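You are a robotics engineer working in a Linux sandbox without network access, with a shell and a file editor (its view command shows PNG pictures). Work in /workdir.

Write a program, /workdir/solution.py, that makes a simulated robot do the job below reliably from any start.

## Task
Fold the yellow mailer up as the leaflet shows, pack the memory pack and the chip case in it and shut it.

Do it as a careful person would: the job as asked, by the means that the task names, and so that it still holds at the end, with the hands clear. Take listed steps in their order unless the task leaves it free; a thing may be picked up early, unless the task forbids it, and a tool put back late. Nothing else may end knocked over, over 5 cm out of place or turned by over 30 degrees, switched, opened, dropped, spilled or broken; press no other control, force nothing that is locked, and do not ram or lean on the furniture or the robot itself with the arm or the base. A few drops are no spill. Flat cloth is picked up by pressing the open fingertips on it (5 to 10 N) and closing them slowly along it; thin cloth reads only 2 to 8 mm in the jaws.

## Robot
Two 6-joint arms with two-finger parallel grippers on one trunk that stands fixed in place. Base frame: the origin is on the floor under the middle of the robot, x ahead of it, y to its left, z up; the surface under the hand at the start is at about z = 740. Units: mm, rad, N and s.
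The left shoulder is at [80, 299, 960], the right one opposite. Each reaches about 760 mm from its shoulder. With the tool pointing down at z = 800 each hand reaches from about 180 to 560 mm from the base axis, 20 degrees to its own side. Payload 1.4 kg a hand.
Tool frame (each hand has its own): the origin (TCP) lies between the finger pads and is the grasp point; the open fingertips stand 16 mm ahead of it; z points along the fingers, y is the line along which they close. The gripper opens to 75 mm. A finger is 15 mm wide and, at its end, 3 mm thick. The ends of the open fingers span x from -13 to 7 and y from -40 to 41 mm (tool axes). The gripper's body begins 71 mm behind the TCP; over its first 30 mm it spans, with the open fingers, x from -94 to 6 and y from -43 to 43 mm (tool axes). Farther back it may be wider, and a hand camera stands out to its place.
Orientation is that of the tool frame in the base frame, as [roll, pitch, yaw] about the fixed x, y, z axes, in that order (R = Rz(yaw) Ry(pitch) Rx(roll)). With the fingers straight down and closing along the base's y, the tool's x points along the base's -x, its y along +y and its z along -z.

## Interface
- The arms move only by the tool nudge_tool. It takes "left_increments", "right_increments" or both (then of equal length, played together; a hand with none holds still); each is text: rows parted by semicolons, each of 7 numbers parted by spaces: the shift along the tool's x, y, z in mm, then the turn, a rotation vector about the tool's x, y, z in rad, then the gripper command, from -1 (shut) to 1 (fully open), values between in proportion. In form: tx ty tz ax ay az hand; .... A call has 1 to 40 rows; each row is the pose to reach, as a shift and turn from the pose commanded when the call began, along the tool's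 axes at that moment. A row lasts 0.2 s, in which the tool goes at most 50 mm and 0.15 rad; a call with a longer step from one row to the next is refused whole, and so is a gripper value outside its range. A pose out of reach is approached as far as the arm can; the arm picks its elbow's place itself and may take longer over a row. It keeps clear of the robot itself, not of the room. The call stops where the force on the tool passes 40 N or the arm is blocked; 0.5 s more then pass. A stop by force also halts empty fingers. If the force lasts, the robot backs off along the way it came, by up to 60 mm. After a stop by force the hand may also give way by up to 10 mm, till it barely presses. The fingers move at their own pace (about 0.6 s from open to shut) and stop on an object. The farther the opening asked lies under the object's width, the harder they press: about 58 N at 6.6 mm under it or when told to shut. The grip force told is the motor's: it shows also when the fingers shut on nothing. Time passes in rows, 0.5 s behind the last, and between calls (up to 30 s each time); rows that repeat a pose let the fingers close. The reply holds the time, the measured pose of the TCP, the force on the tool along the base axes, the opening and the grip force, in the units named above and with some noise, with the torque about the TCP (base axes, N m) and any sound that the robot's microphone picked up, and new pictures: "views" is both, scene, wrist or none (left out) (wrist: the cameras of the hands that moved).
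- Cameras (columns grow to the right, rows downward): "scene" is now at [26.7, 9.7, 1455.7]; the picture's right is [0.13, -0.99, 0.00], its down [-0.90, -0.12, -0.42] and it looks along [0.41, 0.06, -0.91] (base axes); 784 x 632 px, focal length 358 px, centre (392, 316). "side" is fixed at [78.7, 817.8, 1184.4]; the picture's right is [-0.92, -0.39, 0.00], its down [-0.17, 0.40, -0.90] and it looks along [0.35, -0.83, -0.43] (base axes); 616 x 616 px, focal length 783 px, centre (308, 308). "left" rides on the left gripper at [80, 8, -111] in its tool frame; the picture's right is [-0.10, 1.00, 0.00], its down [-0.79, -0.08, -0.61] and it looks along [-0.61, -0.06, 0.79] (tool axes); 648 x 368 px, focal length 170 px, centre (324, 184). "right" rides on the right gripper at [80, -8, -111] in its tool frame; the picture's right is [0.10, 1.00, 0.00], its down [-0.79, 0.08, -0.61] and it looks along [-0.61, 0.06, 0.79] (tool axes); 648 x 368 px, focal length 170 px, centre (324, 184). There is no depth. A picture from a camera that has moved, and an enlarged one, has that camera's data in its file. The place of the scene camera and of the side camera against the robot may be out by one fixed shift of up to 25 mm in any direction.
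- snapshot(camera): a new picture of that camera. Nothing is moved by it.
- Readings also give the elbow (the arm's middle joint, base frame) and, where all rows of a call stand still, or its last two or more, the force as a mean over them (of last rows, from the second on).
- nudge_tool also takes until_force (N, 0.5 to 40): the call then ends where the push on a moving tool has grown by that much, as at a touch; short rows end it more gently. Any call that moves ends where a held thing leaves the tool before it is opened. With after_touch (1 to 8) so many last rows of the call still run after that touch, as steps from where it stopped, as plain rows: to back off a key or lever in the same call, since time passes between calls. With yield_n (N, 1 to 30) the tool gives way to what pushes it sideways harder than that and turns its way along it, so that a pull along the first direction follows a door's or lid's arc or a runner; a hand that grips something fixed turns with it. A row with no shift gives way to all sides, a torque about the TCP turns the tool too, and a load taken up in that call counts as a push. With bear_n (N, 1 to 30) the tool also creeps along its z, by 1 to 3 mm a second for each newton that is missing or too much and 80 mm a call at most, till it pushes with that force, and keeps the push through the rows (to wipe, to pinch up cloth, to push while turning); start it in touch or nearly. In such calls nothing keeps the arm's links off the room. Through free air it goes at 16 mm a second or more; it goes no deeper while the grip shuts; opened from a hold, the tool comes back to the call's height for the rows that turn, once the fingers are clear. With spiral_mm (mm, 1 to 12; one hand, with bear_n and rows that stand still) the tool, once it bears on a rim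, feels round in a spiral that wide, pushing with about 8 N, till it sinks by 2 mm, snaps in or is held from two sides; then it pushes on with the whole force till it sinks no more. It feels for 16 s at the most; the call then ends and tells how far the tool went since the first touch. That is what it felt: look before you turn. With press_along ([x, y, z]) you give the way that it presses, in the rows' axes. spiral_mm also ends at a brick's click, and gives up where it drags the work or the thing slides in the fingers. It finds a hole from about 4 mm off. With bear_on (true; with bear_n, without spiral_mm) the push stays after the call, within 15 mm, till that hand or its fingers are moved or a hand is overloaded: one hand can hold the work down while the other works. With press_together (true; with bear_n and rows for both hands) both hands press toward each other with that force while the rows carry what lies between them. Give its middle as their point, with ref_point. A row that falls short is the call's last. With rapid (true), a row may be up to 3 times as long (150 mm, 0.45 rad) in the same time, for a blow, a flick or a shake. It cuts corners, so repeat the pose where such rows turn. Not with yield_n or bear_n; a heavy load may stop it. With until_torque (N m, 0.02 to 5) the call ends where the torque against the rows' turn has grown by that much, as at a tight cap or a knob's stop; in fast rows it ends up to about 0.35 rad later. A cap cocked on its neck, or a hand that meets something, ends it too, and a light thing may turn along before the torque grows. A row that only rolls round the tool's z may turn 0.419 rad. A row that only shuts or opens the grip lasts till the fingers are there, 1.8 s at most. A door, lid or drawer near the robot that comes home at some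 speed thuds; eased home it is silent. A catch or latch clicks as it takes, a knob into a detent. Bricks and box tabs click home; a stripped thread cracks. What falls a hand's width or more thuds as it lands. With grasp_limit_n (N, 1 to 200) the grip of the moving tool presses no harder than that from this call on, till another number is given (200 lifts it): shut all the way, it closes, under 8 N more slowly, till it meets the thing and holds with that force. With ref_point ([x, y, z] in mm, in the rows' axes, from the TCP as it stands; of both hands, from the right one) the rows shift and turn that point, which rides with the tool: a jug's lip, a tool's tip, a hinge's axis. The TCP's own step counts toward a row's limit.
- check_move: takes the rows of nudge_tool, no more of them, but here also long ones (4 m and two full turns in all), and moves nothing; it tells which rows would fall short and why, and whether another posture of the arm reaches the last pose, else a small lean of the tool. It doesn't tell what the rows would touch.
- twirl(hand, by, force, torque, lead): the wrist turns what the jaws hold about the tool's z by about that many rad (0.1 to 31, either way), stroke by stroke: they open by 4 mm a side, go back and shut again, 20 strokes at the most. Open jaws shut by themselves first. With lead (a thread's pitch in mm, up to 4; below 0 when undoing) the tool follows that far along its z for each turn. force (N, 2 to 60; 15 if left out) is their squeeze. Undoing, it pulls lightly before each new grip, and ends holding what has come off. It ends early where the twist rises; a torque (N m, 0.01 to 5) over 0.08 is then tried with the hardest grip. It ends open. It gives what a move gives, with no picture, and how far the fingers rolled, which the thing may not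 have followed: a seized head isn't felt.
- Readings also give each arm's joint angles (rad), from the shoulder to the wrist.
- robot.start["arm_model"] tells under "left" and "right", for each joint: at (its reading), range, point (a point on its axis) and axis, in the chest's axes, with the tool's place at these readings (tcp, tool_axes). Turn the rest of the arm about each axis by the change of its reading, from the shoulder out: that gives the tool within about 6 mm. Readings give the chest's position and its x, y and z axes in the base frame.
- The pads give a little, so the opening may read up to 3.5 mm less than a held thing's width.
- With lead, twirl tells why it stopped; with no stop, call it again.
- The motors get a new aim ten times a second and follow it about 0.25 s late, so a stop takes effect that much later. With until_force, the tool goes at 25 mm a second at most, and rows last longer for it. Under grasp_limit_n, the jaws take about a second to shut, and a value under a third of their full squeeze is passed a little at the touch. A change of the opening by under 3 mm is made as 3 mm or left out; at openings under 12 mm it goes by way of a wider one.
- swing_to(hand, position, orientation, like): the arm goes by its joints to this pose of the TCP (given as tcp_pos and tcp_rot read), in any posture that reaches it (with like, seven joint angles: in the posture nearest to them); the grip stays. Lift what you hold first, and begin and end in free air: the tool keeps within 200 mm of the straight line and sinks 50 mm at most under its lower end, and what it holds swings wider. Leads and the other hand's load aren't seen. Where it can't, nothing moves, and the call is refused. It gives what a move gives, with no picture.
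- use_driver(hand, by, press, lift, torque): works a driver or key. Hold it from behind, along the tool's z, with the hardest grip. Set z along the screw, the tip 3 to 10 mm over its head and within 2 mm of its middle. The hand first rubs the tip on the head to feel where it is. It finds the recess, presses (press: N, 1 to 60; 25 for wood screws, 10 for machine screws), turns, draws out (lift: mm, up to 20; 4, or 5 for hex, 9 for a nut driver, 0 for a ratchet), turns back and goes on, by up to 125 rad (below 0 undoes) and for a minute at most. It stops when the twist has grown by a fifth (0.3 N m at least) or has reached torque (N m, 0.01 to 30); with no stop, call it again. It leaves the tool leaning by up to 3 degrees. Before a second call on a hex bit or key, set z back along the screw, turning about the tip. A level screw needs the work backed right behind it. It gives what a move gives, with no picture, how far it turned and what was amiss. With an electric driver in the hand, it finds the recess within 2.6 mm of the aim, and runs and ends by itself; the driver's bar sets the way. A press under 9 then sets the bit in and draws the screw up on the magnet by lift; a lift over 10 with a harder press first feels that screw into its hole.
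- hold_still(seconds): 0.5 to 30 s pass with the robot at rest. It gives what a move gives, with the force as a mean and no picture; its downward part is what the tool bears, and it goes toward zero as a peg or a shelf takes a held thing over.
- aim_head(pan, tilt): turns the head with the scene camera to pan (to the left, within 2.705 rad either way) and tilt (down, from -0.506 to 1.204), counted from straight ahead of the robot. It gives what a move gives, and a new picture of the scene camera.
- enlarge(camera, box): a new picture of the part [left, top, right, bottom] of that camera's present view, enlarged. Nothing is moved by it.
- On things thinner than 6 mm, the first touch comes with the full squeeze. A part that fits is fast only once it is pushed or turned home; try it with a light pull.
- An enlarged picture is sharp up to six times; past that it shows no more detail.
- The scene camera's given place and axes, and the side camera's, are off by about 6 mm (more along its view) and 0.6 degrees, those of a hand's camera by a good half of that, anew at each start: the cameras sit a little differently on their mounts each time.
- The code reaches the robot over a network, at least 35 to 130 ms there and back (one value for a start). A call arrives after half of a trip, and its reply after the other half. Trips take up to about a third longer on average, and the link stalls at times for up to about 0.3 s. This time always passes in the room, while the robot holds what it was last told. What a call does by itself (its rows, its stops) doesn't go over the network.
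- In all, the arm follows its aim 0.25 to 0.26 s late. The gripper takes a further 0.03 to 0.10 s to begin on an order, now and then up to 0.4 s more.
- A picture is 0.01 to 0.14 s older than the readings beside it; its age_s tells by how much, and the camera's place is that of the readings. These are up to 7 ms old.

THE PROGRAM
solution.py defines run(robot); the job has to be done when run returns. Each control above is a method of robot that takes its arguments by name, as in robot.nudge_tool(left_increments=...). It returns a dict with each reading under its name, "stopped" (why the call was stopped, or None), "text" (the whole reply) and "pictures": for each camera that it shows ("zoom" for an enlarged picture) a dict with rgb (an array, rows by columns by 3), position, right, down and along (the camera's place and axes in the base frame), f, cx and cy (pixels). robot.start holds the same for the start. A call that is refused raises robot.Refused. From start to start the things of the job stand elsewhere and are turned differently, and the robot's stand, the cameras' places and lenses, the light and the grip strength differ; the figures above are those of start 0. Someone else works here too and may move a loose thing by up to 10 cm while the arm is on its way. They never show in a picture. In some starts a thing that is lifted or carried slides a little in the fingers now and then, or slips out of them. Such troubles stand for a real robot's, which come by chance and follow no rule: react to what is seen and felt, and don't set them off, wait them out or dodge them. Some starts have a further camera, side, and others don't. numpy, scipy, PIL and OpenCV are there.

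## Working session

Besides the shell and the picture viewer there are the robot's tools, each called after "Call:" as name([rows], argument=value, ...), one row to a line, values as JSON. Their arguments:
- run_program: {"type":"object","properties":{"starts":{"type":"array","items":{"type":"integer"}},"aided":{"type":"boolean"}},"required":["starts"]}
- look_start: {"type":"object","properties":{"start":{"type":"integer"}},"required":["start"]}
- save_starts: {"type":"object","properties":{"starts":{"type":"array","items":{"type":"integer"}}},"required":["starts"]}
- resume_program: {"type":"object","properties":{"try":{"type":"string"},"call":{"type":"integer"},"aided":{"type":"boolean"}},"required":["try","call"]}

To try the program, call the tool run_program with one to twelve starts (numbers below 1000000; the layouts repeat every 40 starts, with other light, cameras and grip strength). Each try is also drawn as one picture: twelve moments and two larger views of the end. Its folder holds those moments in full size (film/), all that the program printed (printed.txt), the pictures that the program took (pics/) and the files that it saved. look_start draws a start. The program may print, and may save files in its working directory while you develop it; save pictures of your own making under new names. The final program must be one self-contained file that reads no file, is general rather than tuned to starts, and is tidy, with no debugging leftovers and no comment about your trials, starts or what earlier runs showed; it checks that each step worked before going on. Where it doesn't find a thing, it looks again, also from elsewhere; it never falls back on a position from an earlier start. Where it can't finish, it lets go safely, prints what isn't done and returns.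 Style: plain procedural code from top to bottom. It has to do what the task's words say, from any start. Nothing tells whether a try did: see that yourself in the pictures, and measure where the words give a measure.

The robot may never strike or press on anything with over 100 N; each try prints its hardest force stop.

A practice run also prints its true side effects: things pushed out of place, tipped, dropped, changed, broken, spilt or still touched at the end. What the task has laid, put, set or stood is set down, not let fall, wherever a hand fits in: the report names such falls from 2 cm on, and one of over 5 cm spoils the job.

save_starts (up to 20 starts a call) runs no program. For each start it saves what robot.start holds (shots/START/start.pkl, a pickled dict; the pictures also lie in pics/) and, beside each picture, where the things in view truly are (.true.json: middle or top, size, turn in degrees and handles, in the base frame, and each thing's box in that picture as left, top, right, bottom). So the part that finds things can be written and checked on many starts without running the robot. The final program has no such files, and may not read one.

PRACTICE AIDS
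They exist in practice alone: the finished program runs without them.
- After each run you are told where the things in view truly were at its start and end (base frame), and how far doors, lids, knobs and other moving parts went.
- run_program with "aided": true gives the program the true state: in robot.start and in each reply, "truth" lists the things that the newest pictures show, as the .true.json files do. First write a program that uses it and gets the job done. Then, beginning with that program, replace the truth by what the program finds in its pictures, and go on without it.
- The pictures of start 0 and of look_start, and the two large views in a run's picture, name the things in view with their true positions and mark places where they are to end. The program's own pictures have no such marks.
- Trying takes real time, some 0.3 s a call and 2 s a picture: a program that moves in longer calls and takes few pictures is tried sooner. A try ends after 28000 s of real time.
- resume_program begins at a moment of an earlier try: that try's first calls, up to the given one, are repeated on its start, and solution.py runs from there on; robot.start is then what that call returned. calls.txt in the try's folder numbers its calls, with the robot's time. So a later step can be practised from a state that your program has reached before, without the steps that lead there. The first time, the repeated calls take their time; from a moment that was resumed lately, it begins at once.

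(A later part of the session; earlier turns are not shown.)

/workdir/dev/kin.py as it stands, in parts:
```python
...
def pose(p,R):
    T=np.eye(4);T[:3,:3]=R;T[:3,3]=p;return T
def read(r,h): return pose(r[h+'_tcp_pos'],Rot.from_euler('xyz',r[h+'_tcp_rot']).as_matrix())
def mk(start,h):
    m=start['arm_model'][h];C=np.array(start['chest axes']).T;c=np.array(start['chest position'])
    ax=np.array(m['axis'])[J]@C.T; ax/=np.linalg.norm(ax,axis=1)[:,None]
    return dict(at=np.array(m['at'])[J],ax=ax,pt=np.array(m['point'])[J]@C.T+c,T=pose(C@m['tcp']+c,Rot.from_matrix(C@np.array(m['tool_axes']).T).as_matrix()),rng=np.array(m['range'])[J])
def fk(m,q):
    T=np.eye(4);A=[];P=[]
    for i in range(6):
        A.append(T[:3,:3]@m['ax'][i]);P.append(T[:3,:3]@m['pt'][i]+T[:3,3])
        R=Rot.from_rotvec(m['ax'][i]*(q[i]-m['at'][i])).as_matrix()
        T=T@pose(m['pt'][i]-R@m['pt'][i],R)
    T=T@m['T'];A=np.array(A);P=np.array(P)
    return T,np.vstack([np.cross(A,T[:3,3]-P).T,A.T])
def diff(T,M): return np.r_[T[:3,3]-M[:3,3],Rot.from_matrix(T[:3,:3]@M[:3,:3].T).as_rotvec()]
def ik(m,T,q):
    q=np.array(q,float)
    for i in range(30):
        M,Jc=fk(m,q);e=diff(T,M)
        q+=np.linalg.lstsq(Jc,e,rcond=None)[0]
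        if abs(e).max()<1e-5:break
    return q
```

View /tmp/m.png

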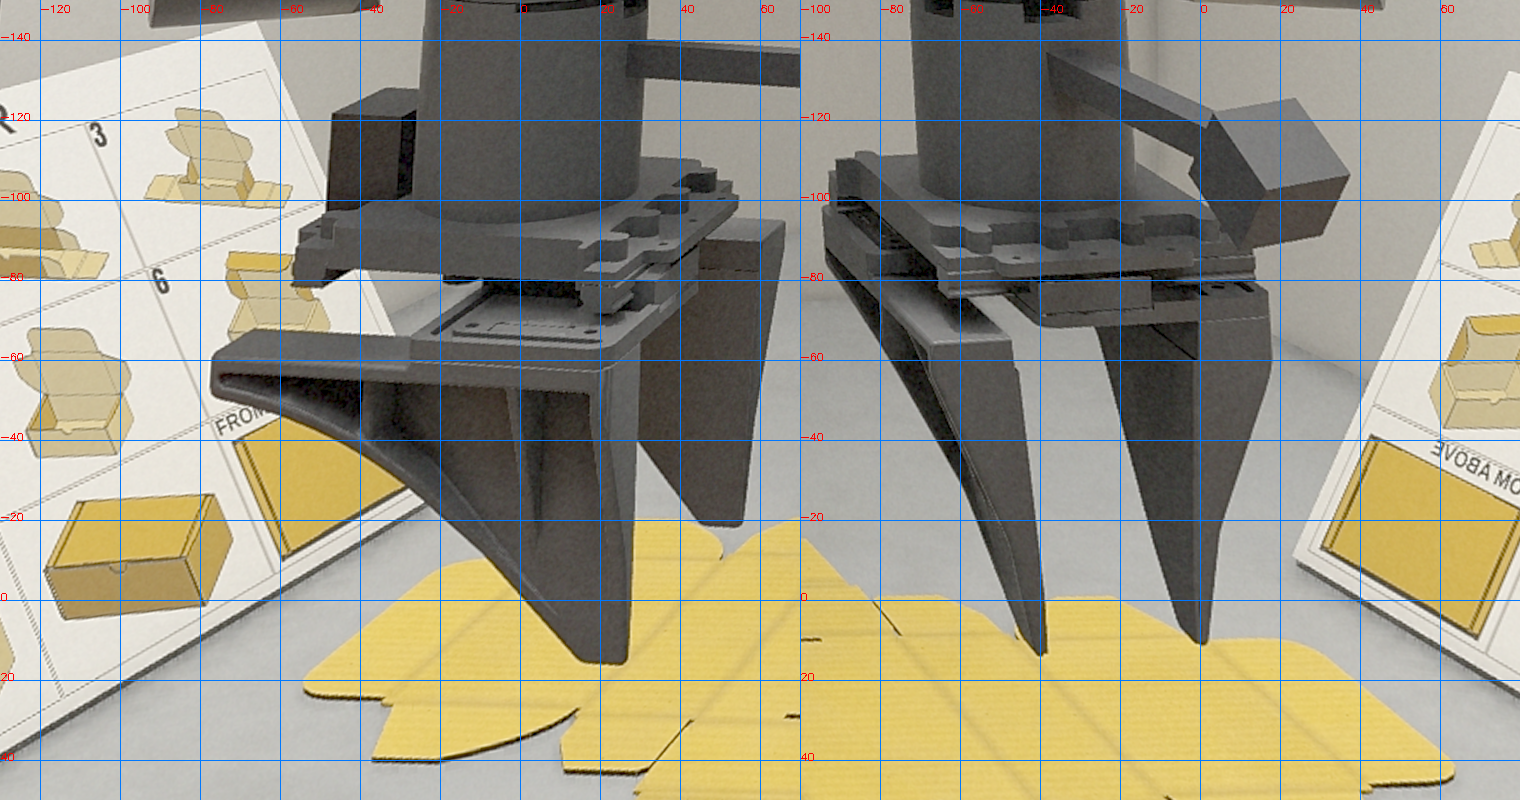

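```bash
cd /workdir; cat > /tmp/a.py <<'E'
import sys;sys.path.insert(0,'/workdir/dev')
from kin import *
import json,cv2
from scipy.optimize import least_squares
from scipy.ndimage import map_coordinates
np.set_printoptions(precision=1,suppress=True,linewidth=200)
H=np.array([(10,-110),(87.5,-110),(87.5,-108),(110,-106.5),(134.5,-93),(134.5,-58),(130.5,-54.3),(99,-53),(149.8,-53),(149.8,-49.5),(213.5,-46),(213.5,-10.5),(213.5,10.5),(213.5,46),(149.8,49.5),(149.8,53),(99,53),(130.5,54.3),(134.5,58),(134.5,93),(110,106.5),(87.5,108),(87.5,110.6),(80,112),(89,114),(98,118.5),(107,126),(118,138),(129,154),(129,185),(80,203),(80,210.4),(74.7,210.4),(74.7,240),(72,250),(64,258),(52,262),(0,262),(82,-10.5),(82,10.5),(86.5,10.5),(86.5,-10.5)],float)
E=[(i,i+1) for i in range(37) if i not in(6,11,16,22,1,21,8,14,30,31)]+[(38,39),(39,40),(40,41),(41,38)]
def load(d,n):
    j={k:np.array(v) for k,v in json.load(open(f'{d}/{n}.json')).items()};im=cv2.imread(f'{d}/{n}.png').astype('f4')
    j['Y']=cv2.GaussianBlur((im[...,2]+im[...,1])/2-im[...,0],(0,0),1);j['im']=im
    return j
def pts(H):
    P=[];N=[]
    for a,b in E:
        L=np.linalg.norm(H0[b]-H0[a]);n=max(2,int(L/3));t=np.linspace(min(.3,1.5/L),1-min(.3,1.5/L),n)[:,None]
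        d=(H[b]-H[a]);d=d/np.linalg.norm(d)
        for s in(1,-1):
            P.append((H[a]+t*(H[b]-H[a]))*[s,1]);N.append(np.tile([d[1]*s,-d[0]],(n,1)))
    return np.vstack(P),np.vstack(N)
H0=H.copy()
a=np.radians(-83);M=pose([456,-36,742.8],Rot.from_rotvec([0,0,a]).as_matrix())@pose([8.3,-23,0],np.eye(3))
ims=[load('runs/003_start3/pics',f'{i:03d}_zoom') for i in(9,10,11,12)]
def proj(j,x,P):
    Q=Rot.from_rotvec(x[3:6]/1000).apply(np.c_[P,np.zeros(len(P))])+x[:3];Q=Q@M[:3,:3].T+M[:3,3]-j['position']
    z=Q@j['along'];return np.c_[Q@j['right']/z*j['f']+j['cx']-.5,Q@j['down']/z*j['f']+j['cy']-.5]
x=np.zeros(6)
for it,rg in enumerate([10,8,5,4,3,3]):
    P,N=pts(H);obs=[]
    for j in ims:
        p=proj(j,x,P);t=proj(j,x,P+N[:,::-1]*[1,-1]*.1)-p;n=t[:,::-1]*[1,-1];n/=np.linalg.norm(n,axis=1)[:,None];n*=np.sign(np.sum(n*(proj(j,x,P+N*.1)-p),1))[:,None]
        s=np.arange(-rg,rg+.01,.25);q=p[:,None]+s[None,:,None]*n[:,None]
        v=map_coordinates(j['Y'],[q[...,1],q[...,0]],order=1,cval=np.nan);g=v[:,:-4]-v[:,4:]
        ok=np.isfinite(g).all(1);g=np.nan_to_num(g);k=g.argmax(1);ok&=g.max(1)>15
        w=np.clip(g-.6*g.max(1)[:,None],0,None);d=(w*s[2:-2]).sum(1)/(w.sum(1)+1e-9)
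        obs.append((p+d[:,None]*n,n,ok))
    def res(y):
        Hh=H0+y[6:].reshape(-1,2)*(it>1);P,N=pts(Hh)
        r=[np.sum((proj(j,y,P)-o)*n,1)[ok] for j,(o,n,ok) in zip(ims,obs)]
        return np.concatenate(r+[y[6:]*.3])
    y=least_squares(res,np.r_[x,(H-H0).ravel()],loss='soft_l1',f_scale=.5).x;x=y[:6];H=H0+y[6:].reshape(-1,2)*(it>1)
    print(x,np.median(abs(res(y))))
print(np.c_[H0,H])
S=6;u,v=np.meshgrid(np.arange(-20*S,225*S)/S,np.arange(120*S,-115*S,-1)/S)
p=proj(ims[0],x,np.c_[u.ravel(),v.ravel()]).reshape(*u.shape,2).astype('f4')
o=cv2.remap(ims[0]['im'],p[...,0],p[...,1],cv2.INTER_CUBIC)
for a,b in E: cv2.line(o,tuple(((H[a]*[1,-1]+[20,120])*S).astype(int)),tuple(((H[b]*[1,-1]+[20,120])*S).astype(int)),(255,0,0))
cv2.imwrite('/tmp/m.png',cv2.resize(o,None,fx=.7,fy=.7,interpolation=cv2.INTER_AREA))
E
python3 /tmp/a.py
```

```text
[ 0.4 -0.6  0.3 -6.7 -2.9  3.4] 0.34073980153847266
[ 0.4 -0.6  0.3 -6.7 -2.8  3.5] 0.3387081357400328
[  0.2  -1.2   2.  -11.7  -3.1   3.1] 0.08202151518770237
[  0.2  -1.2   2.  -11.7  -3.1   3.1] 0.07932810085971205
[  0.2  -1.2   2.  -11.7  -3.1   3.1] 0.07922286143571769
[  0.2  -1.2   2.  -11.7  -3.1   3.1] 0.0799549643018552
[[  10.  -110.    10.  -110.3]
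 [  87.5 -110.    87.5 -110.4]
 [  87.5 -108.    87.5 -108.5]
 [ 110.  -106.5  109.5 -106.8]
 [ 134.5  -93.   134.4  -92.5]
 [ 134.5  -58.   134.4  -58.7]
 [ 130.5  -54.3  130.2  -54.6]
 [  99.   -53.    99.   -52.9]
 [ 149.8  -53.   149.8  -53.1]
 [ 149.8  -49.5  149.8  -49.2]
 [ 213.5  -46.   212.9  -45.8]
 [ 213.5  -10.5  212.9  -10.5]
 [ 213.5   10.5  212.9   10.5]
 [ 213.5   46.   212.9   45.7]
 [ 149.8   49.5  149.8   48.7]
 [ 149.8   53.   149.8   52.7]
 [  99.    53.    99.    52.8]
 [ 130.5   54.3  130.3   54.5]
 [ 134.5   58.   134.4   58.5]
 [ 134.5   93.   134.4   92.2]
 [ 110.   106.5  109.5  106.5]
 [  87.5  108.    87.5  107.9]
 [  87.5  110.6   87.5  110.6]
 [  80.   112.    79.9  112.8]
 [  89.   114.    87.9  114.1]
 [  98.   118.5   97.1  118.1]
 [ 107.   126.   107.5  126.2]
 [ 118.   138.   118.   138. ]
 [ 129.   154.   129.   154.5]
 [ 129.   185.   129.   185.4]
 [  80.   203.    80.   202.9]
 [  80.   210.4   80.   210.4]
 [  74.7  210.4   74.7  210.4]
 [  74.7  240.    74.7  240.6]
 [  72.   250.    72.6  250.2]
 [  64.   258.    63.9  259.3]
 [  52.   262.    53.7  262.2]
 [   0.   262.    -0.   262.2]
 [  82.   -10.5   81.6  -11. ]
 [  82.    10.5   81.6   10.7]
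 [  86.5   10.5   86.2   10.6]
 [  86.5  -10.5   86.2  -11. ]][ WARN:0@5.423] global loadsave.cpp:1063 imwrite_ Unsupported depth image for selected encoder is fallbacked to CV_8U.
```

View /tmp/m.png

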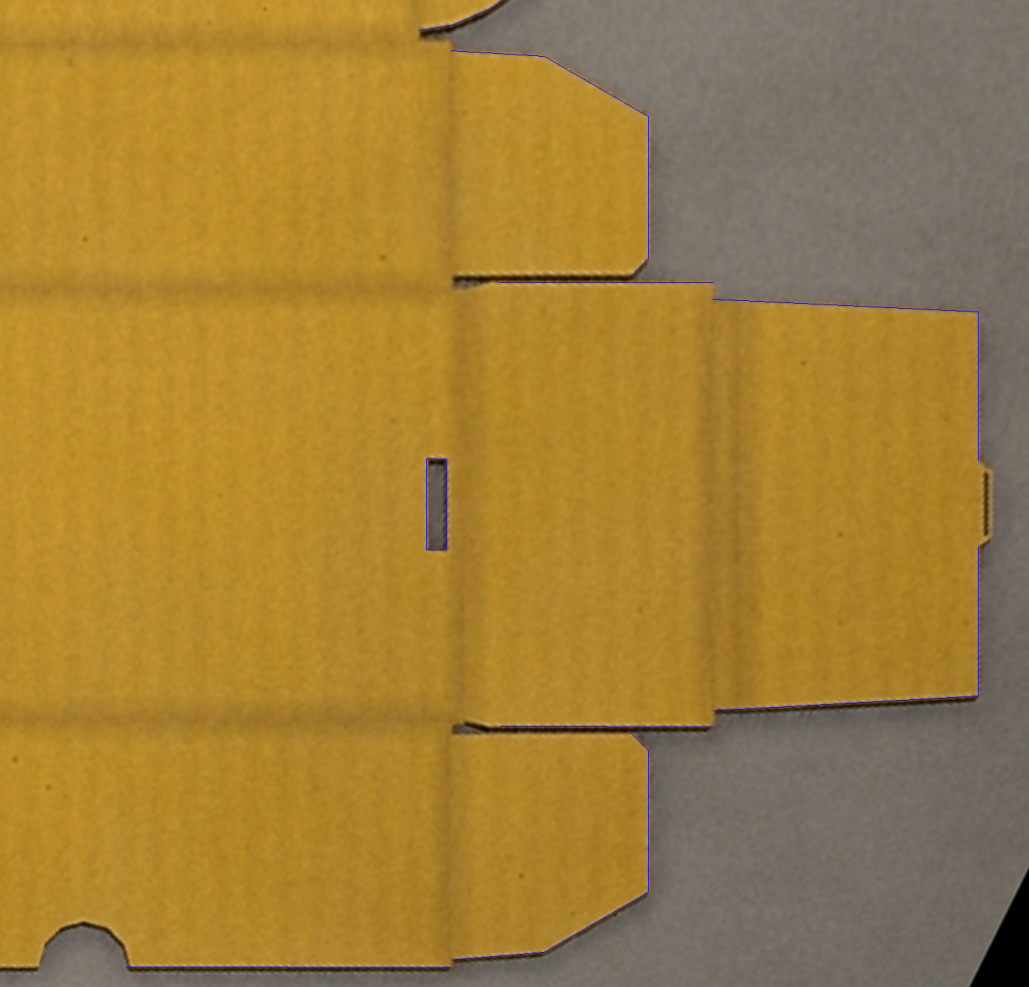

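```bash
cd /workdir; cat > dev/vis0.py <<'E'
from kin import *
import cv2
from scipy.optimize import least_squares
from scipy.ndimage import map_coordinates
HALF=[(10,-110.3),(87.5,-110.3),None,(87.5,-108.3),(109.5,-106.6),(134.4,-92.3),(134.4,-58.6),(130.3,-54.5),None,(134,-52.9),(149.8,-52.9),None,(149.8,-49),(212.9,-45.8),(212.9,-10.5),None,(212.9,10.5),(212.9,45.8),(149.8,49),None,(149.8,52.9),(134,52.9),None,(130.3,54.5),(134.4,58.6),(134.4,92.3),(109.5,106.6),(87.5,108.3),None,(80,112.8),(87.9,114.1),(97.1,118.1),(107.5,126.2),(118,138),(129,154.5),(129,185.4),(80,202.9),None,(74.7,210.4),(74.7,240.6),(72.6,250.2),(63.9,259.3),(53.7,262.2),(0,262.2),None,(81.6,-10.8),(81.6,10.8),(86.2,10.8),(86.2,-10.8),(81.6,-10.8)]
def outline():
    P=[];N=[]
    for a,b in zip(HALF,HALF[1:]):
        if a and b:
            a=np.array(a);b=np.array(b);L=np.linalg.norm(b-a);n=max(1,int(L/4));t=((np.arange(n)+.5)/n)[:,None];d=(b-a)/L
            for s in(1,-1):
                P.append(np.c_[(a+t*(b-a))*[s,1],np.full(n,1.4)]);N.append(np.tile([d[1]*s,-d[0],0],(n,1)))
    return np.vstack(P),np.vstack(N)
def campose(p): return pose(p['position'],Rot.from_matrix(np.c_[p['right'],p['down'],p['along']]).as_matrix())
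def inv(T): return pose(-T[:3,:3].T@T[:3,3],T[:3,:3].T)
def ex(x): return pose(x[:3],Rot.from_rotvec(x[3:6]).as_matrix())
def proj(p,T,P):
    Q=P@T[:3,:3].T+T[:3,3];z=np.maximum(Q[:,2:],1)
    return Q[:,:2]/z*p['f']+[p['cx']-.5,p['cy']-.5]
def yel(p):
    im=p['rgb'].astype('f4');Y=np.minimum(im[...,0],im[...,1]*1.2)-im[...,2]
    return cv2.GaussianBlur(Y,(0,0),.7),im.max(2)
def match(p,Y,V,T,P,N,rg):
    c=proj(p,T,P);t=proj(p,T,P+np.cross(N,[0,0,1])*.1)-c;n=t[:,::-1]*[1,-1];n/=np.linalg.norm(n,axis=1)[:,None]+1e-9;n*=np.sign(np.sum(n*(proj(p,T,P+N*.1)-c),1))[:,None]
    s=np.arange(-rg-1,rg+1.01,.5);q=c[:,None]+s[None,:,None]*n[:,None]
    v=map_coordinates(Y,[q[...,1],q[...,0]],order=1,cval=np.nan);g=v[:,:-4]-v[:,4:];s=s[2:-2]
    ok=np.isfinite(g).all(1);g=np.nan_to_num(g);k=(g*(1-.5*(s/rg)**2)).argmax(1);gm=g[np.arange(len(g)),k];ok&=gm>20
    w=np.clip(g-.6*gm[:,None],0,None)*(abs(s-s[k][:,None])<2.1);d=(w*s).sum(1)/(w.sum(1)+1e-9)
    o=c+d[:,None]*n;out=o+n*6
    ok&=map_coordinates(V,[out[:,1],out[:,0]],order=1)>70
    return o,n,ok
def pnp(p,T,rgs=(30,20,12,8,4,3,2)):
    P,N=outline();Y,V=yel(p)
    for rg in rgs:
        o,n,ok=match(p,Y,V,T,P,N,rg)
        f=lambda x:np.r_[np.sum((proj(p,ex(x)@T,P[ok])-o[ok])*n[ok],1),x[:3]*rg/30]
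        r=least_squares(f,np.zeros(6),loss='cauchy',f_scale=rg/6,x_scale=[1,1,1,.01,.01,.01]);T=ex(r.x)@T
    return T,ok.sum(),np.median(abs(r.fun)),np.sqrt(np.diag(np.linalg.inv(r.jac.T@r.jac)))*.3
def truepose(things):
    L={'left inner wall':(-185.3,0),'right inner wall':(185.3,0),'left outer wall':(-120.5,0),'right outer wall':(120.5,0),'left wall top':(-153.4,0),'right wall top':(153.4,0),'front wall':(0,-80.9),'back wall':(0,81),'left front ear':(-110,-79.7),'right front ear':(110,-79.7),'left back ear':(-110,79.7),'right back ear':(110,79.7),'':(0,0)}
    A=[];B=[]
    for t in things:
        n=t['name'][14:]
        if t['name'].startswith('yellow') and n in L:A.append(complex(*L[n]));B.append(complex(*t['centre'][:2]))
    A=np.array(A);B=np.array(B);r=np.sum((B-B.mean())*np.conj(A-A.mean()));r/=abs(r);c=B.mean()-r*A.mean()
    return ex([c.real,c.imag,741.4,0,0,np.angle(r)])
E
cat > /tmp/a.py <<'E'
import sys;sys.path.insert(0,'/workdir/dev')
from vis0 import *
import pickle
np.set_printoptions(precision=1,suppress=True,linewidth=200)
st=pickle.load(open('shots/3/start.pkl','rb'))
log=pickle.load(open('runs/004_start3/log.pkl','rb'))
M=truepose([t for c,r in log for t in r.get('truth',[])]);print(M)
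for i,(cmd,r) in enumerate(log):
    for h in('left','right'):
        if h in r['pictures']:
            p=r['pictures'][h];C=campose(p);T,n,e,sd=pnp(p,inv(C)@M);Ct=M@inv(T)
            R=read(r,h);Tt=Ct@inv(C)@R;m=mk(st,h);q=ik(m,R,np.array(r[h+'_joint angles'])[J]);qt=ik(m,Tt,q)
            d=diff(Tt,R)
            print(i,h,n,'%.2f'%e,'tcp',d[:3],np.degrees(d[3:]),'dq',np.degrees(qt-q),'q',np.degrees(q).round())
for s in range(12):
    r=pickle.load(open(f'shots/{s}/start.pkl','rb'));import glob,json
    M=truepose([t for f in glob.glob(f'shots/{s}/pics/*.true.json') for t in json.load(open(f))['things']])
    for h in('left','right'):
            p=r['pictures'][h];C=campose(p)
            try:T,n,e,sd=pnp(p,inv(C)@M)
            except Exception: continue
            Ct=M@inv(T)
            R=read(r,h);Tt=Ct@inv(C)@R;m=mk(r,h);q=ik(m,R,np.array(r[h+'_joint angles'])[J]);qt=ik(m,Tt,q)
            d=diff(Tt,R)
            print(s,h,n,'%.2f'%e,'tcp',d[:3],np.degrees(d[3:]),'dq',np.degrees(qt-q),'q',np.degrees(q).round())
E
python3 /tmp/a.py
```

```text
[[  0.1   1.    0.  456.4]
 [ -1.    0.1  -0.  -35.8]
 [ -0.    0.    1.  741.4]
 [  0.    0.    0.    1. ]]
0 left 355 0.07 tcp [ 3.6 -4.5 -0.9] [ 2.1 -4.2 -2.9] dq [ 2.2 -2.6  3.1 -4.3  2.7 -0.7] q [ 8. 22. 97. 62. 90.  7.]
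0 right 280 0.09 tcp [-4.7  2.4  2.4] [ 1.3 -1.4  2.7] dq [ 0.3 -2.4  2.5 -1.6 -1.1 -2.3] q [ 8. 22. 96. 62. 90.  7.]
15 left 305 0.10 tcp [  1.9 -11.7  -1.9] [ 0.3 -4.9 -2.8] dq [ 2.2 -2.3  4.  -5.5  3.  -0.7] q [33. 54. 53. 72. 90. 33.]
16 left 266 0.06 tcp [ -3.  -13.2  -0.1] [-0.  -4.5 -2.6] dq [ 2.4 -6.6 12.6 -9.7  2.7 -0.4] q [ 37.  66.  27.  84.  90. -22.]
17 left 289 0.04 tcp [ -3.1 -11.    2.7] [ 1.2 -5.2 -2.2] dq [ 2.8 -3.   4.6 -5.7  3.4 -0.2] q [ 24.  39.  90.  40.  64. -62.]
18 left 240 0.06 tcp [ 2.4 -8.9 -0.8] [ 0.7 -4.8 -2.7] dq [ 1.9 -2.5  4.2 -5.5  3.  -1. ] q [29. 53. 53. 73. 89. 69.]
19 left 309 0.07 tcp [ -0.5 -13.3   7.3] [ 0.4 -4.4 -1.6] dq [ 2.5 -1.   1.1 -3.1  3.4 -0.5] q [ 43.  38.  90.  31. 109.  40.]
20 left 61 0.96 tcp [ 40.4  80.4 -64.8] [-22.9 -27.6   1.7] dq [ -12.8 -388.1  806.8 -454.3  -11.8   -4.7] q [34. 72. 18. 73. 99. 35.]
21 left 166 0.07 tcp [  1.5 -13.1  -2.5] [-0.7 -4.9 -3.1] dq [ 2.6 -0.8  1.1 -4.1  3.2 -0.4] q [48. 41. 94. 48. 89. 47.]
22 left 283 0.08 tcp [ 1.8 -9.2  4.1] [ 1.4 -5.5 -1.3] dq [ 2.8 -2.3  2.2 -4.2  3.9 -0.2] q [ 24.  24. 123.  11.  69.  26.]
23 left 171 0.06 tcp [ -8.7 -15.5   4.6] [-1.2 -4.1 -2.2] dq [ 2.9 -1.4  2.5 -4.1  3.   0.2] q [ 59.  47.  76.  49. 100. -61.]
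39 right 308 0.09 tcp [-3.8  1.2 -0.5] [ 1.3 -0.8  2.5] dq [ 0.3 -2.2  4.1 -3.2 -0.7 -2.2] q [34. 54. 54. 72. 90. 33.]
40 right 252 0.07 tcp [-0.9 -1.5 -1. ] [ 1.1 -0.6  2.4] dq [-0.1 -5.2 10.3 -6.2 -0.6 -2.4] q [ 36.  68.  25.  86.  90. -22.]
41 right 248 0.07 tcp [-0.  -1.9  0.3] [ 0.7 -2.2  2.6] dq [-0.2 -1.4  2.4 -1.9 -0.3 -3.1] q [ 24.  39.  90.  40.  64. -62.]
42 right 264 0.07 tcp [-3.9  3.4  1.3] [ 1.3 -1.   2.6] dq [ 0.4 -2.1  3.6 -3.  -0.7 -2.1] q [29. 54. 51. 74. 90. 69.]
43 right 339 0.09 tcp [-6.3  0.7 -2.3] [-0.4 -0.1  2.6] dq [ 0.6 -0.8  2.1 -1.8 -0.3 -2.1] q [ 43.  38.  90.  31. 109.  41.]
44 right 230 0.07 tcp [ 5.2  6.1 12.7] [ 1.8 -3.4  2.4] dq [ 0.3 -6.6 10.6 -8.2 -0.2 -2.2] q [34. 70. 22. 73. 99. 35.]
45 right 181 0.09 tcp [-3.8  1.7 -0.9] [ 1.1 -0.4  2.6] dq [ 0.7 -0.7  1.4 -1.7 -0.3 -2. ] q [48. 40. 95. 47. 90. 47.]
46 right 282 0.11 tcp [-5.9 -0.7  2. ] [ 0.2 -2.3  2.6] dq [ 0.5 -1.8  2.4 -1.9 -0.2 -2.5] q [ 24.  23. 124.  10.  69.  26.]
47 right 150 0.06 tcp [ 1.3 -0.7 -1.5] [-0.1 -0.   2.4] dq [-0.2 -0.6  1.5 -1.3 -0.3 -2.6] q [ 59.  47.  77.  48. 101. -61.]
0 left 341 0.06 tcp [-1.3  0.1  5.2] [ 1.7 -0.8  0.9] dq [ 1.  -1.1 -0.3  0.7  1.8  1.8] q [  3.  -3. 114.  68.  90.   3.]
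0 right 330 0.12 tcp [ 2.6 -2.  -6. ] [-1.4  0.1  3.1] dq [ 0.1  1.6 -0.9  0.4  0.8 -3. ] q [48. 24. 82. 73. 89. 47.]
1 left 318 0.11 tcp [ 1.2  1.1 -1.6] [ 0.6 -0.2  4.6] dq [-0.5 -0.2  0.6 -0.2  0.6  4.2] q [32. 16. 87. 77. 89. 31.]
1 right 266 0.14 tcp [0.6 4.9 2.9] [ 1.4 -0.2 -0.5] dq [ 0.   0.1 -0.8  1.3 -1.3  0.5] q [-36.   5.  96.  79.  91. -35.]
2 left 283 0.06 tcp [ 2.  -1.7 -2.6] [-1.2 -0.6 -1.6] dq [-0.1 -0.3  0.9 -1.6 -1.  -1.7] q [21. 21. 86. 73. 90. 21.]
2 right 319 0.09 tcp [2.2 1.8 2.5] [-0.2  0.9 -4.2] dq [-0.5  1.1 -1.9  1.6 -0.3  3.7] q [33. 18. 85. 77. 90. 32.]
3 left 316 0.06 tcp [ 1.2  3.9 -0. ] [ 4. -2. -3.] dq [ 1.2 -3.   3.  -3.7  2.5 -1.8] q [-29.   6.  95.  79.  90. -28.]
3 right 355 0.09 tcp [-5.   0.4 -0.5] [ 0.5 -2.1  2.7] dq [-1.1 -2.5  3.2 -2.  -1.9 -3.7] q [-41.  24.  82.  73.  91. -40.]
4 left 312 0.07 tcp [-0.   1.7 -5.5] [-0.5  2.   1.6] dq [-1.   1.   0.2  0.2 -1.6  0.6] q [36. 24. 81. 74. 89. 35.]
4 right 325 0.10 tcp [ 1.8  0.6 -5.6] [-0.2  0.3 -0.2] dq [ 0.1  0.8  0.4 -0.8  0.2  0.3] q [14. 10. 94. 76. 89. 13.]
5 left 314 0.09 tcp [-1.  -1.6  2.3] [-2.2 -0.8 -2.4] dq [-0.7  0.1 -0.8  1.6 -2.2 -3. ] q [-41.  23.  83.  73.  90. -40.]
5 right 339 0.09 tcp [-5.4 -0.9  0.9] [-0.2 -5.  -2.1] dq [-2.2 -4.9  4.4 -3.9 -2.3 -0. ] q [-29.   7. 104.  70.  90. -28.]
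6 left 310 0.07 tcp [-1.3  4.3 -4.8] [ 1.3  0.5 -2.5] dq [ 0.2  0.5  0.5 -0.1  1.1 -2.3] q [21. 20. 87. 72. 90. 20.]
6 right 302 0.10 tcp [ 0.6  2.4 -2.9] [ 1.5 -2.  -5. ] dq [-0.3 -2.4  3.5 -3.6 -0.2  4.7] q [31. 15. 94. 71. 89. 30.]
7 left 301 0.10 tcp [ 0.8 -5.4 -5.2] [-0.6 -1.8  0.1] dq [ 0.9 -0.8  2.  -2.9  0.8  1. ] q [43. 15. 81. 84. 90. 42.]
7 right 249 0.09 tcp [ 4.8 -7.1 -5.6] [-0.8  4.6 -3.1] dq [-2.6  4.1 -2.7  3.1 -1.3  0.4] q [27.  9. 94. 77. 89. 26.]
8 left 105 0.87 tcp [-34.9   7.5 -16.3] [-13.7   9.9   5.7] dq [-8.8  9.1 -2.8  9.9 -4.7 -3.8] q [-31.   6.  92.  83.  91. -31.]
8 right 341 0.08 tcp [-1.4  8.7  5.8] [ 0.9  1.6 -5.9] dq [ 0.4  0.9 -2.2  3.2  0.2  6.3] q [-37.  23.  82.  74.  90. -37.]
9 left 304 0.10 tcp [1.3 5.5 1.7] [ 2.9  1.1 -1.7] dq [ 0.6  1.6 -1.9  1.9  2.6 -1. ] q [10.  6. 89. 84. 90. 10.]
9 right 319 0.10 tcp [-12.   19.8  -1.5] [ 4.7 -5.1 -1.4] dq [ 3.7 -5.1  6.8 -8.5  1.   5. ] q [48. 24. 82. 76. 90. 47.]
10 left 278 0.15 tcp [ 6.2 -0.9 -5.2] [ 1.5 -0.5  8.8] dq [-0.6  0.7  0.3 -0.9  1.6  8.2] q [24.  3. 97. 80. 89. 23.]
10 right 273 0.08 tcp [-1.9  2.4  3.9] [ 0.8 -0.7 -0.1] dq [-0.3 -1.   0.4  0.3 -1.  -0.1] q [-24.  24.  82.  73.  91. -23.]
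11 left 300 0.10 tcp [ 4.1  1.8 -5.7] [1.9 1.  1.9] dq [-0.1  2.3 -1.7  1.1  1.4  1.8] q [22. 22. 85. 73. 90. 21.]
11 right 303 0.08 tcp [ 0.4  3.8 -1.2] [-0.4 -1.6  2.3] dq [ 1.3 -0.3  0.4 -1.2  1.2 -1. ] q [32. 17. 91. 72. 89. 31.]
```

```bash
cd /workdir; cat > /tmp/a.py <<'E'
import sys;sys.path.insert(0,'/workdir/dev')
from vis0 import *
import pickle
np.set_printoptions(precision=1,suppress=True,linewidth=200)
st=pickle.load(open('shots/3/start.pkl','rb'))
log=[({},st)]+pickle.load(open('runs/004_start3/log.pkl','rb'))
M=truepose([t for c,r in log for t in r.get('truth',[])])
for h in('left','right'):
    D=[];m=mk(st,h)
    for i,(cmd,r) in enumerate(log):
        if h in r['pictures']:
            p=r['pictures'][h];C=campose(p);T,n,e,sd=pnp(p,inv(C)@M);Ct=M@inv(T)
            R=read(r,h);Tt=Ct@inv(C)@R;q=ik(m,R,np.array(r[h+'_joint angles'])[J])
            if e<.3:D.append((q,Tt,R));print(i,'mount',(inv(R)@C)[:3,3],sd[:3],np.degrees(sd[3:])*10)
    def grav(q):
        T,Jc=fk(m,q);p=T[:3,3]-T[:3,2]*100-T[:3,0]*44
        Jz=Jc[2]+np.cross(Jc[3:].T,p-T[:3,3])[:,2]
        return Jz/300
    for name,w in [('off',[1,0,0,0]),('off+base',[1,1,0,0]),('off+tool',[1,0,1,0]),('off+base+tool',[1,1,1,0]),('off+tool+g',[1,0,1,1]),('off+base+g',[1,1,0,1]),('all',[1,1,1,1])]:
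        sc=np.r_[np.full(6,.06)*w[0],np.array([15,15,15,.01,.01,.01])*w[1],np.array([15,15,15,.01,.01,.01])*w[2],np.full(6,.03)*w[3]]
        def f(y):
            x=y*sc
            return np.concatenate([diff(Tt,ex(x[6:12])@fk(m,q+x[:6]+x[18:24]*grav(q))[0]@ex(x[12:18]))*[1,1,1,200,200,200] for q,Tt,R in D]+[y*.7])
        r=least_squares(f,np.zeros(24));e=r.fun[:-24].reshape(-1,6);x=r.x*sc
        print(h,name,np.sqrt((e**2).mean(0)),'off',np.degrees(x[:6]),'base',x[6:9],np.degrees(x[9:12]),'tool',x[12:15],np.degrees(x[15:18]),'g',np.degrees(x[18:]))
    print(e)
E
python3 /tmp/a.py
```

```text
0 mount [  81.5    7.2 -110.5] [0.4 0.5 0.7] [0.5 0.5 0.3]
1 mount [  81.     7.3 -110.5] [0.2 0.3 0.3] [0.3 0.4 0.2]
16 mount [  81.2    7.4 -110.4] [0.2 0.2 0.1] [0.4 0.3 0.2]
17 mount [  80.4    6.6 -110.6] [0.2 0.2 0.1] [0.4 0.3 0.3]
18 mount [  80.1    6.7 -110.1] [0.1 0.1 0.1] [0.2 0.2 0.2]
19 mount [  81.7    7.9 -110.5] [0.2 0.2 0.1] [0.3 0.4 0.2]
20 mount [  81.3    7.4 -110.9] [0.2 0.1 0.1] [0.2 0.3 0.2]
22 mount [  81.1    7.1 -110.3] [0.4 0.3 0.2] [0.6 0.5 0.3]
23 mount [  81.2    7.2 -110.4] [0.2 0.2 0.1] [0.4 0.4 0.3]
24 mount [  79.5    7.5 -110.4] [0.4 0.3 0.3] [0.7 0.8 0.4]
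left off [3.8 2.5 2.3 1.  1.7 0.4] off [ 2.4 -1.6  2.2 -3.9  3.  -0.5] base [0. 0. 0.] [0. 0. 0.] tool [0. 0. 0.] [0. 0. 0.] g [0. 0. 0. 0. 0. 0.]
left off+base [2.9 1.3 1.2 0.5 0.7 0.6] off [ 1.3 -0.   0.2 -3.5  2.5 -1.4] base [-2.4 -0.1 -1.7] [ 0.1 -0.5 -0. ] tool [0. 0. 0.] [0. 0. 0.] g [0. 0. 0. 0. 0. 0.]
left off+tool [2.5 2.7 2.2 1.1 1.5 0.5] off [ 2.1 -1.7  1.8 -3.1  3.1 -0.8] base [ 0. -0. -0.] [ 0.  0. -0.] tool [-0.4 -3.1  2.7] [ 0.2 -0.6  0. ] g [0. 0. 0. 0. 0. 0.]
left off+base+tool [0.6 0.6 0.5 0.5 0.4 0.3] off [ 1.  -0.1  0.1 -3.4  2.7 -1.9] base [-9.5 -0.7  0.9] [ 0.1 -0.2  0. ] tool [-2.9 -4.   1.5] [ 0.2 -0.2  0.1] g [0. 0. 0. 0. 0. 0.]
left off+tool+g [2.  2.7 1.2 1.3 1.1 0.4] off [ 2.2 -4.5  1.2 -3.2  3.2 -0.7] base [-0. -0.  0.] [0. 0. 0.] tool [-1.  -2.6  4.8] [ 0.2 -0.3  0. ] g [ 0.  -1.6 -1.3  0.4 -3.1  0. ]
left off+base+g [2.8 1.1 1.  0.7 0.7 0.5] off [ 1.5 -1.4 -0.7 -3.3  2.7 -1.2] base [-1.4 -3.  -2.3] [-0.1 -0.5 -0. ] tool [-0. -0. -0.] [-0. -0. -0.] g [ 0.  -0.8 -1.3  0.   0.4  0. ]
left all [0.5 0.6 0.3 0.5 0.3 0.3] off [ 1.1 -0.9 -0.  -3.3  2.8 -1.8] base [-8.2 -2.7  0.9] [-0.1 -0.2  0. ] tool [-2.9 -3.9  2.2] [ 0.1 -0.2  0.1] g [ 0.  -0.5 -0.3 -0.8 -1.2  0. ]
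[[ 0.8 -0.6  0.1 -0.1  0.6 -0.5]
 [-0.4 -0.4  0.3 -0.1  0.2 -0.1]
 [ 0.4  0.3 -0.4 -0.4 -0.4 -0.1]
 [-0.7  1.4 -0.5 -0.7 -0.1  0.4]
 [-0.2 -0.6 -0.1  0.7 -0.3 -0.2]
 [-0.1  0.1  0.1 -0.6 -0.2 -0. ]
 [-0.3  0.  -0.1  0.   0.3  0.3]
 [ 0.7  0.4 -0.3  0.4 -0.4 -0.3]
 [-0.4  0.2  0.7  0.5 -0.3  0.2]
 [ 0.4 -0.6  0.3 -0.6  0.   0.6]]
0 mount [  80.2   -7.8 -111.8] [0.4 0.4 0.7] [0.3 0.5 0.3]
1 mount [  80.7   -7.7 -111.6] [0.4 0.3 0.4] [0.4 0.6 0.3]
40 mount [  80.3   -7.8 -112. ] [0.3 0.2 0.1] [0.4 0.4 0.2]
41 mount [  80.4   -7.6 -111.7] [0.2 0.2 0.1] [0.4 0.3 0.2]
42 mount [  80.2   -7.8 -111.4] [0.1 0.1 0.1] [0.3 0.3 0.2]
43 mount [  80.2   -7.8 -111.5] [0.2 0.2 0.1] [0.4 0.4 0.2]
44 mount [  80.2   -7.8 -111.7] [0.2 0.1 0. ] [0.2 0.3 0.2]
45 mount [  80.3   -8.  -111.8] [0.2 0.1 0.1] [0.4 0.3 0.2]
46 mount [  80.4   -7.9 -111.3] [0.4 0.2 0.2] [0.6 0.5 0.3]
47 mount [  80.2   -7.5 -111.3] [0.3 0.1 0.1] [0.3 0.4 0.2]
48 mount [  80.4   -8.5 -111.7] [0.4 0.3 0.3] [0.7 1.  0.3]
right off [2.7 2.7 3.7 2.3 2.9 0.5] off [ 0.1 -1.7  2.7 -2.3 -0.6 -2.4] base [0. 0. 0.] [0. 0. 0.] tool [0. 0. 0.] [0. 0. 0.] g [0. 0. 0. 0. 0. 0.]
right off+base [2.1 2.7 3.3 1.9 2.7 0.6] off [-0.5 -0.8  2.  -1.9 -1.4 -2.8] base [13.7 -2.3 -4.5] [-0.3 -1.1  0.1] tool [0. 0. 0.] [0. 0. 0.] g [0. 0. 0. 0. 0. 0.]
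right off+tool [2.2 1.3 3.7 2.2 2.7 0.5] off [-0.  -1.5  1.9 -1.8 -0.4 -2.5] base [ 0. -0.  0.] [-0. -0. -0.] tool [3.3 2.4 1. ] [-0.4 -0.1 -0.1] g [0. 0. 0. 0. 0. 0.]
right off+base+tool [2.1 1.4 3.3 1.7 2.6 0.5] off [-0.4 -0.7  1.9 -2.  -1.  -2.7] base [14.3 -3.5 -3.8] [-0.3 -1.   0.1] tool [ 2.9  1.8 -0.1] [-0.5  0.2 -0.1] g [0. 0. 0. 0. 0. 0.]
right off+tool+g [2.2 1.3 3.5 1.9 2.5 0.6] off [-0.1  0.5  2.3 -1.7 -0.5 -2.6] base [ 0.  0. -0.] [-0.  0. -0.] tool [ 3.5  2.7 -1.1] [-0.3 -0.3 -0.1] g [-0.   1.   0.8  2.  -1.2  0. ]
right off+base+g [1.9 2.6 2.8 1.4 2.3 0.8] off [-0.8  4.  -0.2 -2.9 -1.8 -3.1] base [12.6 -8.6  2.6] [-0.7 -1.2  0.1] tool [ 0.  0. -0.] [ 0.  0. -0.] g [ 0.   2.4 -2.6  4.3 -3.  -0. ]
right all [1.8 1.3 2.7 1.2 2.1 0.7] off [-0.7  4.6 -0.3 -3.  -1.5 -3. ] base [ 11.4 -10.2   5.1] [-0.8 -1.   0.1] tool [3.2 2.1 0.5] [-0.4 -0.1 -0.1] g [-0.   2.7 -2.3  3.9 -1.7 -0. ]
[[ 0.2  1.3 -1.1 -0.6 -0.5  0.8]
 [ 0.9  0.2  3.5  0.5 -2.1  0.9]
 [-1.1 -1.3 -2.4 -0.4  1.1  0.3]
 [-1.7 -2.7 -4.4 -0.9  1.2 -0.4]
 [ 0.4  0.5 -0.9 -0.7  0.6  0.3]
 [-2.4 -1.1 -2.2  0.2  1.9  0.4]
 [-2.7 -0.7 -1.4 -1.5  2.5 -0.7]
 [ 3.8  1.9  5.7  3.4 -5.4 -1.3]
 [ 1.8  1.7  1.7  0.1 -0.9  1. ]
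 [ 0.2 -0.4  1.  -0.8  1.1  0.2]
 [ 0.5  0.5  0.5 -0.2 -0.2 -0.5]]
```

```bash
cd /workdir; cat > dev/e3.py <<'E'
import sys;sys.path.insert(0,'/workdir/dev')
from kin import *
DOWN=np.diag([-1.,1,-1])
def rz(a): return Rot.from_euler('z',a,degrees=True).as_matrix()
def ry(a): return Rot.from_euler('y',a,degrees=True).as_matrix()
import pickle
np.set_printoptions(precision=1,suppress=True,linewidth=200)
def run(robot):
    r=robot.start;log=[];HS=('left','right')
    cmd={h:read(r,h) for h in HS};m={h:mk(r,h) for h in HS};qc={h:m[h]['at'].copy() for h in HS}
    def go(tq,n=None,hold=1,g=-1):
        n=n or int(max(abs(tq[h]-qc[h]).max() for h in tq)/.04)+2
        kw={}
        for h in tq:
            rows=[]
            for i in range(n+hold):
                T=fk(m[h],qc[h]+(tq[h]-qc[h])*min(1,(i+1)/n))[0];d=np.linalg.inv(cmd[h])@T
                rows.append(' '.join('%.5f'%x for x in np.r_[d[:3,3],Rot.from_matrix(d[:3,:3]).as_rotvec(),g]))
            kw[h+'_increments']=';'.join(rows);cmd[h]=T
        r=robot.nudge_tool(**kw);show(r,{h:tq[h]-qc[h] for h in tq});qc.update(tq)
        return r
    def show(r,dq=None):
        o={}
        for h in HS:
            q=ik(m[h],read(r,h),qc[h]);t=qc[h]+(dq[h] if dq else 0);o[h]=(q,t,dq[h] if dq else None)
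        log.append((o,r))
    for p,R in[([380,150,800],DOWN),([300,160,850],rz(-60)@DOWN),([450,140,790],rz(-60)@ry(-35)@DOWN)]:
        T=pose(p,R);q0=ik(m['left'],T,[.3,.5,1.5,1,1.57,0.3]);q={'left':q0,'right':q0*[1,1,1,1,1,1]}
        F=np.diag([1,-1,1,1.]);q['right']=ik(m['right'],F@T@F,q0)
        mid={h:(q[h]+qc[h])/2 for h in HS};go(mid);go(q)
        for s in(1,-1):
            d=np.array([1,-1,-1,1,1,1.])*s
            go({h:q[h]-d*.06 for h in HS})
            go({h:q[h] for h in HS},n=6)
            for t in(.5,3):show(robot.hold_still(seconds=t))
            for k in(1,2):go({h:q[h]+d*.004*k for h in HS},n=1)
    pickle.dump(log,open('log.pkl','wb'))
E
cp dev/e3.py solution.py
```

```text
(no output)
```

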